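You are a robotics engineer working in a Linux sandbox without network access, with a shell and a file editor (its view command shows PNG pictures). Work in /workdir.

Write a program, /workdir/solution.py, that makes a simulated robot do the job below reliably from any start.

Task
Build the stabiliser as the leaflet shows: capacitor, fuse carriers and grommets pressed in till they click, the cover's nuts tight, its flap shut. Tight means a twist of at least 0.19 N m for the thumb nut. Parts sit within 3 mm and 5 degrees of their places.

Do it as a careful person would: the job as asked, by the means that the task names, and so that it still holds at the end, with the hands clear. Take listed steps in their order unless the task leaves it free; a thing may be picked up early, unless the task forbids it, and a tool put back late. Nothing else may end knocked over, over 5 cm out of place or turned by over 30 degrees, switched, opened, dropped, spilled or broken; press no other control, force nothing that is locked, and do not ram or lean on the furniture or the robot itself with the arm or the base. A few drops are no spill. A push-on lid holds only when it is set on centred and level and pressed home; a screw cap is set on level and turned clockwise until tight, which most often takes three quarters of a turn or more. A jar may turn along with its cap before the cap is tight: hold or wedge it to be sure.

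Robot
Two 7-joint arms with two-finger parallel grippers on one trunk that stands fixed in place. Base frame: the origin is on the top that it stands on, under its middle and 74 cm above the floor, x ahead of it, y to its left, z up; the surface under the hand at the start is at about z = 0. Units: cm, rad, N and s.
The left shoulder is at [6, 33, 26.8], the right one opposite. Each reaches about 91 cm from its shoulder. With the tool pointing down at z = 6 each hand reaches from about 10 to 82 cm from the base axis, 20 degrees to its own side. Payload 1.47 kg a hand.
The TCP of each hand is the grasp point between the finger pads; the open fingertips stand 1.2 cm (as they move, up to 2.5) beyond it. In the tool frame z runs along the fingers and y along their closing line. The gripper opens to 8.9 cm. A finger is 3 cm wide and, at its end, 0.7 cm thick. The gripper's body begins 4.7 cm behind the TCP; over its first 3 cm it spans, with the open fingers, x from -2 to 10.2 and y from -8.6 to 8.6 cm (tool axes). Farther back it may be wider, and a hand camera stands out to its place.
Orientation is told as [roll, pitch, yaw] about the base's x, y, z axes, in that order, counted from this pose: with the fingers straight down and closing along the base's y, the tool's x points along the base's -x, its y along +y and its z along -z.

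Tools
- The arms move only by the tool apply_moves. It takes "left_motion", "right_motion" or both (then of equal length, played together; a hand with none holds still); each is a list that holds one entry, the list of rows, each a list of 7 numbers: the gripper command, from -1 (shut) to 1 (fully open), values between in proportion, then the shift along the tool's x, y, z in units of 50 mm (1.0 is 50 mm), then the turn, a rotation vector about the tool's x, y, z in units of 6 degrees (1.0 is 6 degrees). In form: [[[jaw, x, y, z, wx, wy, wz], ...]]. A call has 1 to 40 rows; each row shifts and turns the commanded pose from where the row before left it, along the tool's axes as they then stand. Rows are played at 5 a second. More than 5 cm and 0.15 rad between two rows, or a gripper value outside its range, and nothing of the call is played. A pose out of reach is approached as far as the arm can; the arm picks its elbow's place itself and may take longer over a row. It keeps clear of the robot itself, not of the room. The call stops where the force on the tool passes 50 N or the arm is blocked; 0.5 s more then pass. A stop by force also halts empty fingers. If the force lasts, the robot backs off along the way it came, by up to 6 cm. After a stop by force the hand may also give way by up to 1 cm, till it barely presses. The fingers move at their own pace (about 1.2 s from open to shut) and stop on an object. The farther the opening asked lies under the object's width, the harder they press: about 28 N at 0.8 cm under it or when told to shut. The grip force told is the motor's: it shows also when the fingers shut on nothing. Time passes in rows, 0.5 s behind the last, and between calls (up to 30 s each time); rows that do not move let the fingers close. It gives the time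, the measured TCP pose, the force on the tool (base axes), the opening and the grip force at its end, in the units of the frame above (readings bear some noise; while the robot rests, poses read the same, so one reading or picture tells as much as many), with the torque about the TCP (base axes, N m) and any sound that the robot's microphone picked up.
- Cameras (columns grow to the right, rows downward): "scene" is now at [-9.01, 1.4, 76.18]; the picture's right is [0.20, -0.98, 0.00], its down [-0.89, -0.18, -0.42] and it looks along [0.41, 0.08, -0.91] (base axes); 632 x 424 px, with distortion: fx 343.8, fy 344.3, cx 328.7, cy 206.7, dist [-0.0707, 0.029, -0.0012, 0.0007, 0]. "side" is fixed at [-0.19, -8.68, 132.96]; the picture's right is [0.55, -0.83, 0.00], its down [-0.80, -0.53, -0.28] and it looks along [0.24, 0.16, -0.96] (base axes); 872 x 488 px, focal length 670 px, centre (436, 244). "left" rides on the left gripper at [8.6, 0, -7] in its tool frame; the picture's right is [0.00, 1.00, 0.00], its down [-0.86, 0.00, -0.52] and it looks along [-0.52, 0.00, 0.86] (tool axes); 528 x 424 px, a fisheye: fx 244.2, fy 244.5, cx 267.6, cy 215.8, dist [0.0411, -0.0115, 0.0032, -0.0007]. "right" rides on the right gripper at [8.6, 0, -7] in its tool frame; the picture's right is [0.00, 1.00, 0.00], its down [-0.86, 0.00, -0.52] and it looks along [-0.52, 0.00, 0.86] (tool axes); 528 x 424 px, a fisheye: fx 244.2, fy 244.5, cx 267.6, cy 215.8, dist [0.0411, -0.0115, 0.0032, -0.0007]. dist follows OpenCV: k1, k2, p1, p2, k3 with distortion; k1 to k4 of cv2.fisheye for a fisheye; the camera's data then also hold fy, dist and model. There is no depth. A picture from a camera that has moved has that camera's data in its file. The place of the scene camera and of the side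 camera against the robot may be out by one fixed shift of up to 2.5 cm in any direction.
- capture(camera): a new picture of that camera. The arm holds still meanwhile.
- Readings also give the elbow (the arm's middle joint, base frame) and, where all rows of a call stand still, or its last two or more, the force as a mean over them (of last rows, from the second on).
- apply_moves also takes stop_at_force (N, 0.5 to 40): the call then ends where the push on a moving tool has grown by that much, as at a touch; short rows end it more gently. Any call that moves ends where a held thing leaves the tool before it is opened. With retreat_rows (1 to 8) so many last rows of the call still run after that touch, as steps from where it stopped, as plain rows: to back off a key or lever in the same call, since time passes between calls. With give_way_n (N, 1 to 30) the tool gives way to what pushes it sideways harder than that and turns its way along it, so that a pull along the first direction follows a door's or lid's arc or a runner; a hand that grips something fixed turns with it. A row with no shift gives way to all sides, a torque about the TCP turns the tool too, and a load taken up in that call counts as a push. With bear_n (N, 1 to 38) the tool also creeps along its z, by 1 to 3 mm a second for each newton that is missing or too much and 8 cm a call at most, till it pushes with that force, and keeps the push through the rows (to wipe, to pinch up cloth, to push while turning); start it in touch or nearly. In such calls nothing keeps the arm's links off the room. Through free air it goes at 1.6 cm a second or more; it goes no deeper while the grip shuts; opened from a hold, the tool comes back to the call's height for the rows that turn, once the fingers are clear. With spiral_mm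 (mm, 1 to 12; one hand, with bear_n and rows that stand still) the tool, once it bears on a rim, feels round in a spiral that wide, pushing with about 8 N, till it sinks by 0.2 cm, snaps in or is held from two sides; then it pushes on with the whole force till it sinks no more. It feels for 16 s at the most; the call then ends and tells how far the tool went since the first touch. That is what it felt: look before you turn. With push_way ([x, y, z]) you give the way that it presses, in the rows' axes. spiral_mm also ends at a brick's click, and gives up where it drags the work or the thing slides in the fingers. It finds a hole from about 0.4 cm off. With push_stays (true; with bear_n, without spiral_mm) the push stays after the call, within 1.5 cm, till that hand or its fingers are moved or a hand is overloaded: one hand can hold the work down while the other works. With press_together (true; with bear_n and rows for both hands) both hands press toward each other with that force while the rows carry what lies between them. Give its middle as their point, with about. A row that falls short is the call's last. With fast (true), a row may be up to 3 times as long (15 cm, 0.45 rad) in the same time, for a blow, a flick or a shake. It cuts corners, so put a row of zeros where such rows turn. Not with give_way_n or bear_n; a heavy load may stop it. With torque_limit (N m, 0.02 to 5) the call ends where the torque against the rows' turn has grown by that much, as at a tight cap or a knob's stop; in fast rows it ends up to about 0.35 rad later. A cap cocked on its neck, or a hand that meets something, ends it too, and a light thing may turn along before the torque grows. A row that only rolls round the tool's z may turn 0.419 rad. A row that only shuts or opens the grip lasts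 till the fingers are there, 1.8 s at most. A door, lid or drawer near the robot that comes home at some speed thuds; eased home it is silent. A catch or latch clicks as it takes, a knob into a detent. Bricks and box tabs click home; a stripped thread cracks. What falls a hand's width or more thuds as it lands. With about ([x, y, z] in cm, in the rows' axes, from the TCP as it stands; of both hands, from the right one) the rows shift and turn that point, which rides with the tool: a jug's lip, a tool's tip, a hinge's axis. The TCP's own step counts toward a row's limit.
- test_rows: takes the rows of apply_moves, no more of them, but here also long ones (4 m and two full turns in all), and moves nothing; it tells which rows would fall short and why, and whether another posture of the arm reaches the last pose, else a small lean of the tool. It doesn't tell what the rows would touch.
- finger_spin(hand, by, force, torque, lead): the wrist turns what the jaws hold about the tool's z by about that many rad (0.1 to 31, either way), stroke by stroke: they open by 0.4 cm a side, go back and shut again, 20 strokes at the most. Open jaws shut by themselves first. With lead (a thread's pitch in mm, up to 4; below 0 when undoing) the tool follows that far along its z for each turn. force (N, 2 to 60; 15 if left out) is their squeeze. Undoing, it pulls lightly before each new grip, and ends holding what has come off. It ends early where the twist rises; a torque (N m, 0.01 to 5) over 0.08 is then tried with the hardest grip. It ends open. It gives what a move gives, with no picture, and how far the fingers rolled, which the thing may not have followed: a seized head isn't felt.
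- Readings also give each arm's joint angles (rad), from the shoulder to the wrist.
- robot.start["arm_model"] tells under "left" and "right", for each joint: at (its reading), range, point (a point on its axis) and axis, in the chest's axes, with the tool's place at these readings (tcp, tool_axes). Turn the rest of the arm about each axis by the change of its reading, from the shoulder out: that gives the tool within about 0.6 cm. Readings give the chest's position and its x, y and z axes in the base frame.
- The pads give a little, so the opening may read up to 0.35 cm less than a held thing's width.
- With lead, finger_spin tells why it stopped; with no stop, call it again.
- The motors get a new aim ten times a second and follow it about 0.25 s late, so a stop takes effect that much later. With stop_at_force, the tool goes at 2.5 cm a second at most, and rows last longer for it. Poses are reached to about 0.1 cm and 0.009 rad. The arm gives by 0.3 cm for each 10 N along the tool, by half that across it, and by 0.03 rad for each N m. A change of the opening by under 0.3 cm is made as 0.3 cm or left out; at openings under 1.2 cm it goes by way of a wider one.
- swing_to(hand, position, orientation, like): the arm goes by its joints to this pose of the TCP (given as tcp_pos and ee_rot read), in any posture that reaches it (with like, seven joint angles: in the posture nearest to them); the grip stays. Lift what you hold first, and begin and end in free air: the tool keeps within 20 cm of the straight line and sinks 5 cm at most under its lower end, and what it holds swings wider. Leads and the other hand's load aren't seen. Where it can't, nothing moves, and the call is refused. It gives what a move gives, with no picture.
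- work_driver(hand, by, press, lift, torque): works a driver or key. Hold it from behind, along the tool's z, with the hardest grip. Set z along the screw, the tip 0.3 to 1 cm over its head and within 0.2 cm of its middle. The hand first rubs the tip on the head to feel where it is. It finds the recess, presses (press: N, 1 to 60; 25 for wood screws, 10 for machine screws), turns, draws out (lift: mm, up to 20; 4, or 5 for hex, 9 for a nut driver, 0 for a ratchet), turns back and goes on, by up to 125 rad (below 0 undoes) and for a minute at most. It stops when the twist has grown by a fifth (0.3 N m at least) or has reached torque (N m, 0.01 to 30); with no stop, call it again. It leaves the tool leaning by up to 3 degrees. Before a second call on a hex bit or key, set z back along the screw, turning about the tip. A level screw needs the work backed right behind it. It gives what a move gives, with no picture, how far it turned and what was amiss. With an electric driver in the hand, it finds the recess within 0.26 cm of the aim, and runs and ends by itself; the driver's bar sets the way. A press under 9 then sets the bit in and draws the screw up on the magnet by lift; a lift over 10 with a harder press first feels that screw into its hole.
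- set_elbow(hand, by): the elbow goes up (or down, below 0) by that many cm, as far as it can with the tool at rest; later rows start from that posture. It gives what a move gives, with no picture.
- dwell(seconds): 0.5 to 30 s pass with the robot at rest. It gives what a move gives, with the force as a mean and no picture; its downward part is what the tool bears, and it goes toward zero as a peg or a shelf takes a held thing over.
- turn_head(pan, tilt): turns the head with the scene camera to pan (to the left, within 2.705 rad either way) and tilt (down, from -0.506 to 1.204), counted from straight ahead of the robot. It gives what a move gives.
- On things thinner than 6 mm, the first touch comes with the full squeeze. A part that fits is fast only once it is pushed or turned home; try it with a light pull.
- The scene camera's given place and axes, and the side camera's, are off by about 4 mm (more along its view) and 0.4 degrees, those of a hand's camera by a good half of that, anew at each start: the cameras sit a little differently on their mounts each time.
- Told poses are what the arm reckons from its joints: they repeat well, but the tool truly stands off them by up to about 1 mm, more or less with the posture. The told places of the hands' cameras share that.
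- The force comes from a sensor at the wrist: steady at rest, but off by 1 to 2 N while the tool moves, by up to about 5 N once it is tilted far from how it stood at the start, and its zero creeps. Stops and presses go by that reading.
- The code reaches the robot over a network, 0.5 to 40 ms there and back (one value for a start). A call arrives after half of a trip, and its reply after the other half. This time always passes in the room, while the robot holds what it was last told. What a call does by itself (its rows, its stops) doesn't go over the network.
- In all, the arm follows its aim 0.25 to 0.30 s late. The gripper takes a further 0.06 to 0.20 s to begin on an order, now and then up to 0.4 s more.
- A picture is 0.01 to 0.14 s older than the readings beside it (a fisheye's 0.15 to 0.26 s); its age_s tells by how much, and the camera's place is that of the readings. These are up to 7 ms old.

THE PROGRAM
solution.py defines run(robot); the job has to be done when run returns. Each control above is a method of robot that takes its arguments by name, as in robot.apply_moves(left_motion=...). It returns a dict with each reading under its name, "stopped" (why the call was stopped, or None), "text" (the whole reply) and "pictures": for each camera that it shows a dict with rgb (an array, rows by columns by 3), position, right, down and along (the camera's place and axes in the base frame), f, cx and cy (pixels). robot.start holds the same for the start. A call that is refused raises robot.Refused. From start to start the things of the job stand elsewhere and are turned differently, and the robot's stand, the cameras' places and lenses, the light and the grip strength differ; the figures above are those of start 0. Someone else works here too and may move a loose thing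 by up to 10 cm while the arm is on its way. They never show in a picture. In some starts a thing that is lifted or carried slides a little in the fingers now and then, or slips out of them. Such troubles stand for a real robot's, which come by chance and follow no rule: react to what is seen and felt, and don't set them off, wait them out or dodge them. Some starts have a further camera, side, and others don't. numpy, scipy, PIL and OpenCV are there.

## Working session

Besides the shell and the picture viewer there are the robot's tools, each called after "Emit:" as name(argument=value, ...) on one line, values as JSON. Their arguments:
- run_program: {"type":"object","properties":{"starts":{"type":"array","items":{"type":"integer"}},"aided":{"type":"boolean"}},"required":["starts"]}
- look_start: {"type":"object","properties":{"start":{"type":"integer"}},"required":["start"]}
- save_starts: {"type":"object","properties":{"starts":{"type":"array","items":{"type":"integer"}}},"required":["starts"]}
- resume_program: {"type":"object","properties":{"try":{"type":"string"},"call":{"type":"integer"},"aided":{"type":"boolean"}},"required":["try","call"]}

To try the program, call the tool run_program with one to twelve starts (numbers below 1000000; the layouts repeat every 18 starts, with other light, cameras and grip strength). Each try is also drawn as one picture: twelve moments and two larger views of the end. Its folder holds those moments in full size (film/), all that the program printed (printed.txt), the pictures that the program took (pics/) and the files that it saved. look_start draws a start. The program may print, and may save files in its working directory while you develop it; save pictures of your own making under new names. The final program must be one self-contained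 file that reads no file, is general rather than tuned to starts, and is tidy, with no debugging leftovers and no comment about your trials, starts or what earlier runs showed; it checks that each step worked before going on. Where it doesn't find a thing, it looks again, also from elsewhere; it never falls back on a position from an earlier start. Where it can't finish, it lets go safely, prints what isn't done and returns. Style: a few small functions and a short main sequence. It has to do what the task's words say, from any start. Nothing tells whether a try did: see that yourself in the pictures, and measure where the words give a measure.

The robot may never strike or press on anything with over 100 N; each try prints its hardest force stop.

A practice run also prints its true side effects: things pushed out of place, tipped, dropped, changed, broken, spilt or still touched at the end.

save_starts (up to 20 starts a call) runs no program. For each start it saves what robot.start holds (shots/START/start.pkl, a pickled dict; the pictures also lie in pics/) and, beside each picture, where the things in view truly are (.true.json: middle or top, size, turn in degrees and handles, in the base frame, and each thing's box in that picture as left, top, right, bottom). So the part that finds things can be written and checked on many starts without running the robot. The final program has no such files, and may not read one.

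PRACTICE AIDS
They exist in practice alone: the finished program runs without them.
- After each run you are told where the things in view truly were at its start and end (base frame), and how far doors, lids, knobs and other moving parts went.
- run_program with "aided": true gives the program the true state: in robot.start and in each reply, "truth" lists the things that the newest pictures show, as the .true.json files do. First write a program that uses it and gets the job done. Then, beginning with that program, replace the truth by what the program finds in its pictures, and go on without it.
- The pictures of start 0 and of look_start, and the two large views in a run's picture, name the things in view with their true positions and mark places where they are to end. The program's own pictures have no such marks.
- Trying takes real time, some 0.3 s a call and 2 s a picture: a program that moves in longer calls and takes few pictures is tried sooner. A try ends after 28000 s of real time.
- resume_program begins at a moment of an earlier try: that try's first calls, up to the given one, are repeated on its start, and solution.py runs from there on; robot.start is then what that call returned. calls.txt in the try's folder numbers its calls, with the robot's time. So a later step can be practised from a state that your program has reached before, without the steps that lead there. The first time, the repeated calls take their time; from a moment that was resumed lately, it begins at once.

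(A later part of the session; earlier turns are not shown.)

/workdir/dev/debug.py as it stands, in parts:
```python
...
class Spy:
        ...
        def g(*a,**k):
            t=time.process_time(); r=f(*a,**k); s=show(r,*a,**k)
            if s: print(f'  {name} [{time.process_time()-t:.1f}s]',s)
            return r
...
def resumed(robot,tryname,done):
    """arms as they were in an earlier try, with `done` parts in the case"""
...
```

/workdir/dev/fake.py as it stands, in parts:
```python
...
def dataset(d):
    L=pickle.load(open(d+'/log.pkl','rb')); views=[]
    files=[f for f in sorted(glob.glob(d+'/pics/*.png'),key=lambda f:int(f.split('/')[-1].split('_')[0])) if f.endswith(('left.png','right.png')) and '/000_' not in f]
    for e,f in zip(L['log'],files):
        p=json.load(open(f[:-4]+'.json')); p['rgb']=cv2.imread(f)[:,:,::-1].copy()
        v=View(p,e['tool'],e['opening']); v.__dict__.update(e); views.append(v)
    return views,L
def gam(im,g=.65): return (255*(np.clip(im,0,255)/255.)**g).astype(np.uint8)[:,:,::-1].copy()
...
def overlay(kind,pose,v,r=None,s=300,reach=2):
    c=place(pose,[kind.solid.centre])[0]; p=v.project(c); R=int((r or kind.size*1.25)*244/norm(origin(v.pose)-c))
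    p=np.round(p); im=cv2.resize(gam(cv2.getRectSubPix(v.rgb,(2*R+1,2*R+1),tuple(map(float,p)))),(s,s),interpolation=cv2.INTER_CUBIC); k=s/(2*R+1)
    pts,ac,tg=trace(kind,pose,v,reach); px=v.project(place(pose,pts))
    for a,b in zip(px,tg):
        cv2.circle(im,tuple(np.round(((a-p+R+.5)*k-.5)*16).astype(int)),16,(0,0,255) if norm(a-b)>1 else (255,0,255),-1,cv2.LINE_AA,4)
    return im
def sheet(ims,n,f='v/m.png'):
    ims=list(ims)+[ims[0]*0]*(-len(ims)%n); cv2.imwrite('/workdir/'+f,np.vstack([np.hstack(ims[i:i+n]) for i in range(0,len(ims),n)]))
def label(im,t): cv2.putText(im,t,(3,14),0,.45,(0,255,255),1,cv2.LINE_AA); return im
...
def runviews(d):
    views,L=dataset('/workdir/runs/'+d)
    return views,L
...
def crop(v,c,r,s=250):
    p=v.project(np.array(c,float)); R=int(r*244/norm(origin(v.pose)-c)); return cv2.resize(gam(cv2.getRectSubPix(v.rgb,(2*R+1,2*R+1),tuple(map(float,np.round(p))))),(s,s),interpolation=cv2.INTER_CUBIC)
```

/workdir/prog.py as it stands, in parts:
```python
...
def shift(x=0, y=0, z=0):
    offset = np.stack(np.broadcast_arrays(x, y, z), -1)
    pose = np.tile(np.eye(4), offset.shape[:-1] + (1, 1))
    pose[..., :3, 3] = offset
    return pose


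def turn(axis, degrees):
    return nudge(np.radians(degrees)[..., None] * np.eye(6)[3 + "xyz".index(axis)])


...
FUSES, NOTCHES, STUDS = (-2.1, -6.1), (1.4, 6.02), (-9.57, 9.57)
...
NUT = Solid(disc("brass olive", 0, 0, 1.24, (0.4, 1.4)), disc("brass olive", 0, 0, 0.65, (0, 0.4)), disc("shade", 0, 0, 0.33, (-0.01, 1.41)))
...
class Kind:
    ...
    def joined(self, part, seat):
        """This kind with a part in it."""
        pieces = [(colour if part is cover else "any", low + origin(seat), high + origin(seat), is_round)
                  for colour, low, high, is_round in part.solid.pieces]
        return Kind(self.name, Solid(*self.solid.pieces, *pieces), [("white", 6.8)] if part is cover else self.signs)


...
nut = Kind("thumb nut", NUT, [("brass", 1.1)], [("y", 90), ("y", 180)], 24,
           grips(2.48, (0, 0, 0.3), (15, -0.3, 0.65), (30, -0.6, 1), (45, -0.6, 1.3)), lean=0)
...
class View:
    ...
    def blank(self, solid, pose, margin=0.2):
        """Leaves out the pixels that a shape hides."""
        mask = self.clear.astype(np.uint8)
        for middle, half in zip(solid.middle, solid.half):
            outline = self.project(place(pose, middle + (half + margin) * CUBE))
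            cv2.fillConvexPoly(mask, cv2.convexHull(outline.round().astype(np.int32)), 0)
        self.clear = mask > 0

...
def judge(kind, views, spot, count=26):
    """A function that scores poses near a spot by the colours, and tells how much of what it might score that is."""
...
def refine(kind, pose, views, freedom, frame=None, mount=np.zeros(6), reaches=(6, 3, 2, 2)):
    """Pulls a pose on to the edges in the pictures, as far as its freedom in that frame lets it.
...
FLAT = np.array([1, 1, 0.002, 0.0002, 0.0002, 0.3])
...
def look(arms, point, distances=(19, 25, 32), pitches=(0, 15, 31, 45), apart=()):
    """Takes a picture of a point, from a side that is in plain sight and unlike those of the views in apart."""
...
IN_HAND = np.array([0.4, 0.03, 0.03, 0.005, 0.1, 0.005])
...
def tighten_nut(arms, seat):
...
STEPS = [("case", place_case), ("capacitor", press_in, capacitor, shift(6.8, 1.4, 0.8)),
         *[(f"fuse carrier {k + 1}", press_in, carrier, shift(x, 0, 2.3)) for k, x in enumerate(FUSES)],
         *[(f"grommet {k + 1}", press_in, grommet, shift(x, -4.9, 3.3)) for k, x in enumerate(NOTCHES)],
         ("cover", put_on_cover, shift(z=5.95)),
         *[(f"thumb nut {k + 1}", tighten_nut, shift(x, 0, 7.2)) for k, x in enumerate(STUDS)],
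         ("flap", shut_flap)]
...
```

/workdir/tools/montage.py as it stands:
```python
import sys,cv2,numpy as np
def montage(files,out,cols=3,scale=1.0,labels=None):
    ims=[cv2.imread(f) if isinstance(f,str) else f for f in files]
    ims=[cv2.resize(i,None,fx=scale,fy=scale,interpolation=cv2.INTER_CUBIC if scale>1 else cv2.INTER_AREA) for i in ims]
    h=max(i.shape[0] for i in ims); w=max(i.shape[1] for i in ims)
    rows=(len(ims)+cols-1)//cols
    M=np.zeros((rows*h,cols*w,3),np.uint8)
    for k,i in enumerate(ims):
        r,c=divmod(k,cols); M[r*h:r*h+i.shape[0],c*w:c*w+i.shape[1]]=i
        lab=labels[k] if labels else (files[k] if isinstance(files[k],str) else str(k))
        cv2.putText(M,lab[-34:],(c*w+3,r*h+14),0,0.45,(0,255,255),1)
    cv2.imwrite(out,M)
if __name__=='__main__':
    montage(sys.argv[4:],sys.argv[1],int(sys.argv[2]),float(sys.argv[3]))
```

Emit:
resume_program(try="016_start4", call=359, aided=true)

```text
start 4: the program ran to its end; ended at 816 s after 16 calls; force stops 0; side effects: none; picture: runs/017_start4/film.png
truly, at the start (base frame, cm): stabiliser case middle [32.3, 5.6, 4.1], turned 4.0 degrees; painted cover middle [45.4, -29.9, 2.1], turned 52.0 degrees; capacitor middle [27.9, 33.4, 2.3], turned -177.0 degrees; fuse carrier middle [42.4, -4.1, 1.0], turned -77.0 degrees; fuse carrier middle [34.3, 31.8, 1.0], turned 0.0 degrees; cable grommet middle [44.7, 34.9, 1.2], turned -104.0 degrees; cable grommet middle [20.8, 27.7, 1.2], turned 51.0 degrees; thumb nut middle [37.4, -13.9, 0.7], turned 108.0 degrees; thumb nut middle [43.8, -15.3, 0.7], turned 62.0 degrees; punch holder middle [45.1, 55.0, 2.8], turned -90.0 degrees; stripper plate middle [35.6, 50.0, 0.5], turned -90.0 degrees; leaflet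 middle [64.4, 19.0, 13.3], turned -91.0 degrees; die plate middle [26.6, 50.0, 0.7], turned -90.0 degrees; leaflet middle [62.4, 70.0, 13.3], turned -90.0 degrees
truly, at the end (base frame, cm): stabiliser case middle [32.2, 5.5, 4.1], turned 3.0 degrees; painted cover middle [32.2, 5.4, 8.0], turned -87.0 degrees; capacitor middle [38.9, 7.2, 3.1], turned 58.0 degrees; fuse carrier middle [26.1, 5.1, 4.1], turned 3.0 degrees; fuse carrier middle [30.1, 5.3, 4.1], turned 3.0 degrees; cable grommet middle [33.9, 0.7, 4.5], turned -177.0 degrees; cable grommet middle [38.5, 0.9, 4.5], turned 3.0 degrees; thumb nut middle [22.6, 5.0, 7.9], turned 53.0 degrees; thumb nut middle [14.8, -20.0, 0.7], turned -59.0 degrees; fuse flap middle [28.0, 10.3, 10.3], turned to 114.6 degrees (shut 0.0, open 110.0)
truly, parts that move: fuse flap turns from 0 (shut) to 110 (open) degrees: 113.7 at the start, 113.7 to 114.6 on the way, 114.6 at the end
```

```bash
cd /workdir; grep -vE "capture" runs/017_start4/log.txt | cut -c1-200 | tail -22; cat > /tmp/t.py <<'E'
from fake import *
views,L=runviews('017_start4'); ims=[]
for v in views:
    for t in v.truth:
        if t['name']=='thumb nut' and t.get('tilt')>90: ims.append(label(crop(v,t['centre'],2.2,200),f"{v.n} tilt {t.get('tilt')}"))
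sheet(ims[:15],6)
E
tools/py /tmp/t.py
```

```text
  refine [0.0s] thumb nut c=[ 14.82 -19.96   0.71] yaw=-0.6 up=[0. 0. 1.] share=0.64 moved=[-0.01  0.06 -0.  ] [ 0.  -0.   4.3] truth [14.8, -20.0, 0.7] yaw -59.0 tilt 180
  choose [17.3s] 5.7 left w2.48 lean30 cam-0.5 [ 17.   -12.     0.01]; 6.1 right w2.48 lean30 cam-0.5 [ 17.   -12.     0.01]; 6.6 right w2.48 lean30 cam0.5 [29.   24.    0.01]; 7.3 right w2.48 lean45 
#13 swing r t=810.8 p=[25.99, -33.02, 50.05] F=[0.2, -1.1, -0.4] w=4.75 dq=0.04 q=[-0.52 -0.74  0.2   1.81  0.15  2.05 -1.86]   
#14 swing l t=813.1 p=[44.16, 3.85, 36.9] F=[-0.3, 0.6, -0.1] w=2.05 dq=0.04 q=[ 0.32 -0.07  0.16  1.77  0.36  1.38  1.78]   
#15 swing l t=815.6 p=[15.32, -19.42, 10.11] F=[-0.2, 0.7, 0.0] w=2.05 dq=0.02 q=[1.02 0.29 0.27 2.17 0.75 0.58 1.43]   
  TROUBLE Trouble the thumb nut has moved < ['pick', 'fetch', 'tighten_nut']
Traceback (most recent call last):
  File "/workdir/dev/debug.py", line 66, in run
    try: (main or P.run)(robot)
         ~~~~~~~~~~~~~~~^^^^^^^
  File "solution.py", line 13, in main
    P.tighten_nut(arms,shift(STUDS[1],0,7.2)); P.look(arms,room.unit.centre); print(nuts())
    ~~~~~~~~~~~~~^^^^^^^^^^^^^^^^^^^^^^^^^^^^
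  File "/workdir/prog.py", line 1146, in tighten_nut
    arm = fetch(arms, nut, seat)
  File "/workdir/prog.py", line 1041, in fetch
    arm, target = pick(arms, *find(arms, kind, spot), arms[0].room.unit.pose @ seat)
                  ~~~~^^^^^^^^^^^^^^^^^^^^^^^^^^^^^^^^^^^^^^^^^^^^^^^^^^^^^^^^^^^^^^
  File "/workdir/prog.py", line 986, in pick
    raise Trouble(f"the {kind.name} has moved")
prog.Trouble: the thumb nut has moved
== END call 16 cpu 25
```

View /workdir/v/m.png

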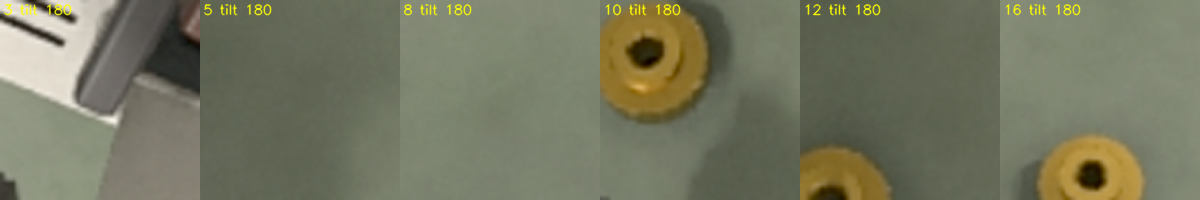

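```bash
cd /workdir; grep -vE "capture" runs/017_start4/log.txt | cut -c1-170 | head -16; ls runs/017_start4/pics/*.png
```

```text
#1 dwell r t=769.1 p=[31.68, 7.06, 17.01] F=[0.2, -0.5, -0.4] w=4.75  {'seconds': 0.5}  
#2 swing r t=771.4 p=[15.14, -16.42, 7.15] F=[0.8, 0.0, -0.9] w=4.75 dq=0.01 q=[-0.08 -0.48  1.2   2.73  0.42  1.21  2.77]   
  TROUBLE NoWay the arm finds no free way < ['travel', 'first_of', 'look']
  TROUBLE NoWay the arm finds no free way < ['travel', 'first_of', 'look']
#4 swing r t=779.7 p=[18.62, -25.09, 5.41] F=[0.4, -1.4, -0.5] w=4.75 dq=0.03 q=[-0.04 -0.12  0.06  2.85  0.41  1.15 -2.92]   
  TROUBLE NoWay the arm finds no free way < ['travel', 'first_of', 'look']
#6 swing r t=782.1 p=[25.94, -32.99, 50.0] F=[0.2, -0.7, -0.6] w=4.75 dq=0.04 q=[-0.51 -0.74  0.2   1.81  0.15  2.05 -1.86]   
  TROUBLE NoWay the arm finds no free way < ['travel', 'first_of', 'look']
  TROUBLE NoWay the arm finds no free way < ['travel', 'first_of', 'look']
  TROUBLE NoWay the arm finds no free way < ['travel', 'first_of', 'look']
  TROUBLE NoWay the arm finds no free way < ['travel', 'first_of', 'look']
  TROUBLE NoWay the arm finds no free way < ['travel', 'first_of', 'look']
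  TROUBLE NoWay the arm finds no free way < ['travel', 'first_of', 'look']
#7 swing r t=787.6 p=[12.06, -14.03, 5.26] F=[-0.4, 0.4, -0.2] w=4.75 dq=0.02 q=[ 0.17  0.45  1.2   2.5  -0.46  1.38 -2.89]   
#9 swing r t=789.0 p=[16.13, -14.64, 6.58] F=[0.3, -0.8, -1.0] w=4.75 dq=0.01 q=[-0.13  0.35  1.18  2.48 -0.25  1.35 -2.87]   
  match [0.0s] thumb nut n=1 c=[ 14.79 -20.     0.71] up=[0. 0. 1.] q=0.52 s=71
runs/017_start4/pics/410_right.png
runs/017_start4/pics/413_right.png
runs/017_start4/pics/415_right.png
runs/017_start4/pics/418_right.png
runs/017_start4/pics/420_right.png
runs/017_start4/pics/422_right.png
runs/017_start4/pics/427_left.png
```

```bash
cd /workdir; sed -i "s/    for e,f in zip(L\['log'\],files):/    for e,f in zip(L['log'],files[max(len(files)-len(L['log']),0):]):/" dev/fake.py; cat > /tmp/t.py <<'E'
from fake import *
views,L=runviews('017_start4'); ims=[]
c=np.array([14.8,-20,.7])
for v in views:
    print(v.n,v.side,judge(nut,[v],c)(shift(14.8,-20,0)[None]),judge(nut,[v],c)(shift(14.8,-20,0)@nut.rests),[t['centre'] for t in v.truth if t['name']=='thumb nut'])
    ims.append(label(crop(v,c,2.2,200),f"{v.n}"))
ims.append(cv2.resize(gam(views[-1].rgb),(200,200)))
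sheet(ims,7)
E
tools/py /tmp/t.py
```

```text
3 right (array([0.31]), array([36.65])) (array([0.31, 0.32, 0.34]), array([36.65, 27.7 , 38.24])) [[22.6, 5.0, 7.9], [14.8, -20.0, 0.7]]
5 right (array([0.5]), array([62.06])) (array([0.5 , 0.43, 0.51]), array([62.06, 37.94, 62.24])) [[22.6, 5.0, 7.9], [14.8, -20.0, 0.7]]
8 right (array([0.24]), array([28.96])) (array([0.23, 0.12, 0.26]), array([28.12, 11.57, 31.14])) [[22.6, 5.0, 7.9], [14.8, -20.0, 0.7]]
10 right (array([0.51]), array([61.52])) (array([0.51, 0.45, 0.5 ]), array([62.22, 34.84, 60.39])) [[22.6, 5.0, 7.9], [14.8, -20.0, 0.7]]
12 right (array([0.48]), array([59.19])) (array([0.48, 0.41, 0.51]), array([59.19, 40.36, 61.3 ])) [[22.6, 5.0, 7.9], [14.8, -20.0, 0.7]]
16 left (array([0.08]), array([9.06])) (array([0.08, 0.  , 0.23]), array([ 9.06,  0.04, 26.79])) [[22.6, 5.0, 7.9], [14.8, -20.0, 0.7]]
```

View /workdir/v/m.png

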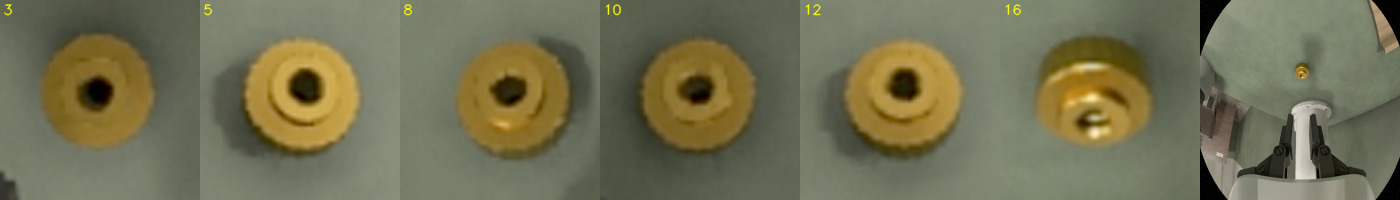

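```bash
cd /workdir; cat > solution.py <<'E'
import sys; sys.path[:0]=['/workdir','/workdir/dev']
import debug, prog
from prog import *
def main(robot):
    P=prog; arms=debug.resumed(robot,'017_start4',7); room=arms[0].room
    def nuts(): return [t for t in robot.last if t['name']=='thumb nut']
    c=np.array([14.8,-20,.7])
    nut.rests=nut.rests[2:]; nut.stands=[0]
    flip=shift(z=1.4)@turn('y',180)
    nut.holds=[(w,flip@shift(z=-.05)@g) for w,g in nut.holds]; nut.fit_cost=lambda g:0 if g[2,2]>.99 else np.inf
    f=P.find
    def find(arms,kind,near=None): return f(arms,kind,c if near is None else near)
    P.find=find
    P.tighten_nut(arms,shift(STUDS[1],0,7.2)@flip); P.look(arms,room.unit.centre); print(nuts())
def run(robot): debug.run(robot,main)
E
tail -1 runs/017_start4/calls.txt
```

```text
375 815.6 s capture
```

Emit:
resume_program(try="017_start4", call=375, aided=true)

```text
start 4: the program ran to its end; ended at 814 s after 0 calls; force stops 0; side effects: none; picture: runs/018_start4/film.png
truly, at the start (base frame, cm): stabiliser case middle [32.3, 5.6, 4.1], turned 4.0 degrees; painted cover middle [45.4, -29.9, 2.1], turned 52.0 degrees; capacitor middle [27.9, 33.4, 2.3], turned -177.0 degrees; fuse carrier middle [42.4, -4.1, 1.0], turned -77.0 degrees; fuse carrier middle [34.3, 31.8, 1.0], turned 0.0 degrees; cable grommet middle [44.7, 34.9, 1.2], turned -104.0 degrees; cable grommet middle [20.8, 27.7, 1.2], turned 51.0 degrees; thumb nut middle [37.4, -13.9, 0.7], turned 108.0 degrees; thumb nut middle [43.8, -15.3, 0.7], turned 62.0 degrees; punch holder middle [45.1, 55.0, 2.8], turned -90.0 degrees; stripper plate middle [35.6, 50.0, 0.5], turned -90.0 degrees; leaflet middle [64.4, 19.0, 13.3], turned -91.0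 degrees; die plate middle [26.6, 50.0, 0.7], turned -90.0 degrees; leaflet middle [62.4, 70.0, 13.3], turned -90.0 degrees
truly, at the end (base frame, cm): stabiliser case middle [32.2, 5.5, 4.1], turned 3.0 degrees; painted cover middle [32.2, 5.4, 8.0], turned -87.0 degrees; capacitor middle [38.9, 7.2, 3.1], turned 58.0 degrees; fuse carrier middle [26.1, 5.1, 4.1], turned 3.0 degrees; fuse carrier middle [30.1, 5.3, 4.1], turned 3.0 degrees; cable grommet middle [33.9, 0.7, 4.5], turned -177.0 degrees; cable grommet middle [38.5, 0.9, 4.5], turned 3.0 degrees; thumb nut middle [22.6, 5.0, 7.9], turned 53.0 degrees; thumb nut middle [14.8, -20.0, 0.7], turned -59.0 degrees; fuse flap middle [28.0, 10.3, 10.3], turned to 114.6 degrees (shut 0.0, open 110.0)
truly, parts that move: fuse flap turns from 0 (shut) to 110 (open) degrees: 114.6 at the start, 114.6 to 114.6 on the way, 114.6 at the end
```

```bash
cd /workdir; tail -5 runs/018_start4/log.txt; sed -i "s/'017_start4',7/'016_start4',7/" solution.py
```

```text
  File "/workdir/dev/debug.py", line 77, in resumed
    room.right,room.back=[float(x) for x in re.findall(r'find_walls \S+ (\S+) (\S+)',open(f'/workdir/runs/{tryname}/log.txt').read())[-1]]
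                                            ~~~~~~~~~~~~~~~~~~~~~~~~~~~~~~~~~~~~~~~~~~~~~~~~~~~~~~~~~~~~~~~~~~~~~~~~~~~~~~~~~~~~~~~~~^^^^
IndexError: list index out of range
== END call 0 cpu 0
```

Emit:
resume_program(try="017_start4", call=375, aided=true)

```text
start 4: the program ran to its end; ended at 983 s after 52 calls; force stops 0; side effects: none; picture: runs/019_start4/film.png
truly, at the start (base frame, cm): stabiliser case middle [32.3, 5.6, 4.1], turned 4.0 degrees; painted cover middle [45.4, -29.9, 2.1], turned 52.0 degrees; capacitor middle [27.9, 33.4, 2.3], turned -177.0 degrees; fuse carrier middle [42.4, -4.1, 1.0], turned -77.0 degrees; fuse carrier middle [34.3, 31.8, 1.0], turned 0.0 degrees; cable grommet middle [44.7, 34.9, 1.2], turned -104.0 degrees; cable grommet middle [20.8, 27.7, 1.2], turned 51.0 degrees; thumb nut middle [37.4, -13.9, 0.7], turned 108.0 degrees; thumb nut middle [43.8, -15.3, 0.7], turned 62.0 degrees; punch holder middle [45.1, 55.0, 2.8], turned -90.0 degrees; stripper plate middle [35.6, 50.0, 0.5], turned -90.0 degrees; leaflet middle [64.4, 19.0, 13.3], turned -91.0 degrees; die plate middle [26.6, 50.0, 0.7], turned -90.0 degrees; leaflet middle [62.4, 70.0, 13.3], turned -90.0 degrees
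truly, at the end (base frame, cm): stabiliser case middle [32.2, 5.5, 4.1], turned 3.0 degrees; painted cover middle [32.2, 5.4, 8.0], turned -87.0 degrees; capacitor middle [38.9, 7.2, 3.1], turned 58.0 degrees; fuse carrier middle [26.1, 5.1, 4.1], turned 3.0 degrees; fuse carrier middle [30.1, 5.3, 4.1], turned 3.0 degrees; cable grommet middle [33.9, 0.7, 4.5], turned -177.0 degrees; cable grommet middle [38.5, 0.9, 4.5], turned 3.0 degrees; thumb nut middle [22.6, 5.0, 7.9], turned 53.0 degrees; thumb nut middle [41.8, 6.0, 7.6], turned -12.0 degrees; fuse flap middle [28.0, 10.3, 10.3], turned to 115.0 degrees (shut 0.0, open 110.0); leaflet middle [64.4, 19.0, 13.3], turned -91.0 degrees
truly, parts that move: fuse flap turns from 0 (shut) to 110 (open) degrees: 114.6 at the start, 114.6 to 115 on the way, 115 at the end
```

```bash
cd /workdir; grep -E "^\[\{|^\{|TROUBLE|OFFER|finge|Error|STOP" runs/019_start4/log.txt | cut -c1-330; tail -4 runs/019_start4/calls.txt; python - <<'E'
import sys; sys.path.insert(0,'tools')
from montage import montage
import glob
f=sorted(glob.glob('runs/019_start4/pics/*.png'))[-1]
import cv2; im=cv2.imread(f); cv2.imwrite('v/m.png',cv2.resize(im[60:330,60:470],None,fx=2,fy=2,interpolation=cv2.INTER_CUBIC))
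E
```

```text
#18 apply l t=861.6 p=[17.38, -12.5, 3.19] F=[-0.2, 0.4, 0.5] w=2.48  {'stop_at_force': 3} STOP stopped in row 11 (left hand): the force on the tool changed by as muc 
#35 apply l t=892.2 p=[41.85, 6.15, 10.93] F=[-0.1, 0.0, 0.1] w=2.48  {'stop_at_force': 4} STOP stopped in row 18 (left hand): the force on the tool changed by as muc 
  OFFER short 0.97
#41 apply l t=903.4 p=[41.79, 5.7, 10.94] F=[-0.4, 0.3, 0.5] w=2.48  {'stop_at_force': 4} STOP stopped in row 18 (left hand): the force on the tool changed by as muc 
  OFFER short 0.94
#47 apply l t=916.0 p=[41.78, 5.92, 9.66] F=[-0.6, 0.4, 0.4] w=2.48  {'stop_at_force': 4} STOP stopped in row 25 (left hand): the force on the tool changed by as muc 
  OFFER short -0.36
#48 finge l t=977.8 p=[41.81, 6.02, 9.74] F=[-0.5, 0.4, 0.0] w=3.82  {'by': 31, 'force': 15, 'torque': 0.3, 'lead': 1}  ['fingers rolled: 16.755', 'strokes: 6']
[{'name': 'thumb nut', 'centre': [22.6, 5.0, 7.9], 'size': [2.5, 2.5, 1.4], 'yaw': 53.0, 'tilt': 0, 'foot_top_z': [7.2, 8.6]}, {'name': 'thumb nut', 'centre': [41.8, 6.0, 7.6], 'size': [2.5, 2.5, 1.4], 'yaw': -12.0, 'tilt': 180, 'foot_top_z': [6.9, 8.3]}]
424 979.1 s apply_moves
425 981.3 s apply_moves
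426 983.0 s swing_to
427 983.0 s capture
```

```bash
cd /workdir; grep -E "refine" runs/019_start4/log.txt | cut -c1-190 | tail -6; cat > /tmp/t.py <<'E'
from fake import *
views,L=runviews('019_start4'); ims=[]
k=case
for kk,s in [(a[0] if len(a)==2 else cover if nm=='cover' else nut,a[-1]) for nm,_,*a in STEPS if a][:7]: k=k.joined(kk,s)
for v in views:
    if v.caller=='check_hold' and v.n>25:
        p0=v.tool@v.held[1]; p,sh,_=refine(nut,p0,[v],IN_HAND,v.tool,reaches=(9,6,3,2)); ims.append(overlay(nut,p,v,s=380))
        v.blank(NUT,p); q=refine(k,v.unit,[v],FLAT,reaches=(9,6,3,2,2))[0]; ims.append(overlay(k,q,v,s=380))
sheet(ims[0::2]+ims[1::2],3)
E
tools/py /tmp/t.py
```

```text
  refine [0.0s] thumb nut c=[43.27  7.46 16.94] yaw=-57.2 up=[ 0. -0. -1.] share=0.51 moved=[ 0.03 -0.08  0.03] [ 0.2 -0.2 -0. ] truth [43.2, 7.5, 16.9] yaw -133.0 tilt 180
  refine [0.1s] case c=[32.34  5.98  6.62] yaw=3.7 up=[ 0. -0.  1.] share=0.57 moved=[ 0.11 -0.09 -0.  ] [-0.  -0.   0.9] truth [32.2, 5.5, 4.1] yaw 3.0 tilt 0
  refine [0.0s] thumb nut c=[43.37  7.49 16.86] yaw=-57.0 up=[ 0.    0.01 -1.  ] share=0.53 moved=[-0.08 -0.01  0.03] [ 0.1  0.  -0. ] truth [43.3, 7.5, 16.9] yaw -133.0 tilt 179
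  refine [0.1s] case c=[32.27  5.84  6.62] yaw=3.0 up=[ 0. -0.  1.] share=0.64 moved=[-0.08 -0.14 -0.  ] [-0.  -0.  -0.7] truth [32.2, 5.5, 4.1] yaw 3.0 tilt 0
  refine [0.0s] thumb nut c=[43.35  7.49 16.91] yaw=-57.4 up=[-0.   -0.01 -1.  ] share=0.57 moved=[-0.01 -0.02  0.03] [ 0.  -0.3  0. ] truth [43.2, 7.5, 17.0] yaw -133.0 tilt 180
  refine [0.1s] case c=[32.22  5.89  6.62] yaw=3.2 up=[ 0. -0.  1.] share=0.58 moved=[-0.04  0.05 -0.  ] [-0.  -0.   0.2] truth [32.2, 5.5, 4.1] yaw 3.0 tilt 0
```

```bash
cd /workdir; ls; ls src dev tools; wc -l src/*.py dev/*.py; ls runs | tail -20
```

```text
__pycache__
dev
pics
prog.py
runs
shots
solution.py
src
start0
tools
v
dev:
__pycache__
cam.py
debug.py
fake.py
kin.py
lib.py
meas.py
xl7.npy
xr7.npy

src:
a_shapes.py
b_parts.py
c_pictures.py
d_fitting.py
e_room.py
f_arm.py
g_look.py
h_handle.py
i_job.py

tools:
build.py
montage.py
py
truth.py
  173 src/a_shapes.py
   85 src/b_parts.py
   94 src/c_pictures.py
  126 src/d_fitting.py
   93 src/e_room.py
  211 src/f_arm.py
  124 src/g_look.py
  158 src/h_handle.py
  141 src/i_job.py
   48 dev/cam.py
   88 dev/debug.py
  109 dev/fake.py
   43 dev/kin.py
   71 dev/lib.py
   72 dev/meas.py
 1636 total
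012_start23
013_start18
013_start19
013_start20
013_start24
013_start26
013_start27
013_start28
013_start30
013_start31
013_start32
013_start33
013_start35
014_start4
015_start5
015_start6
016_start4
017_start4
018_start4
019_start4
```

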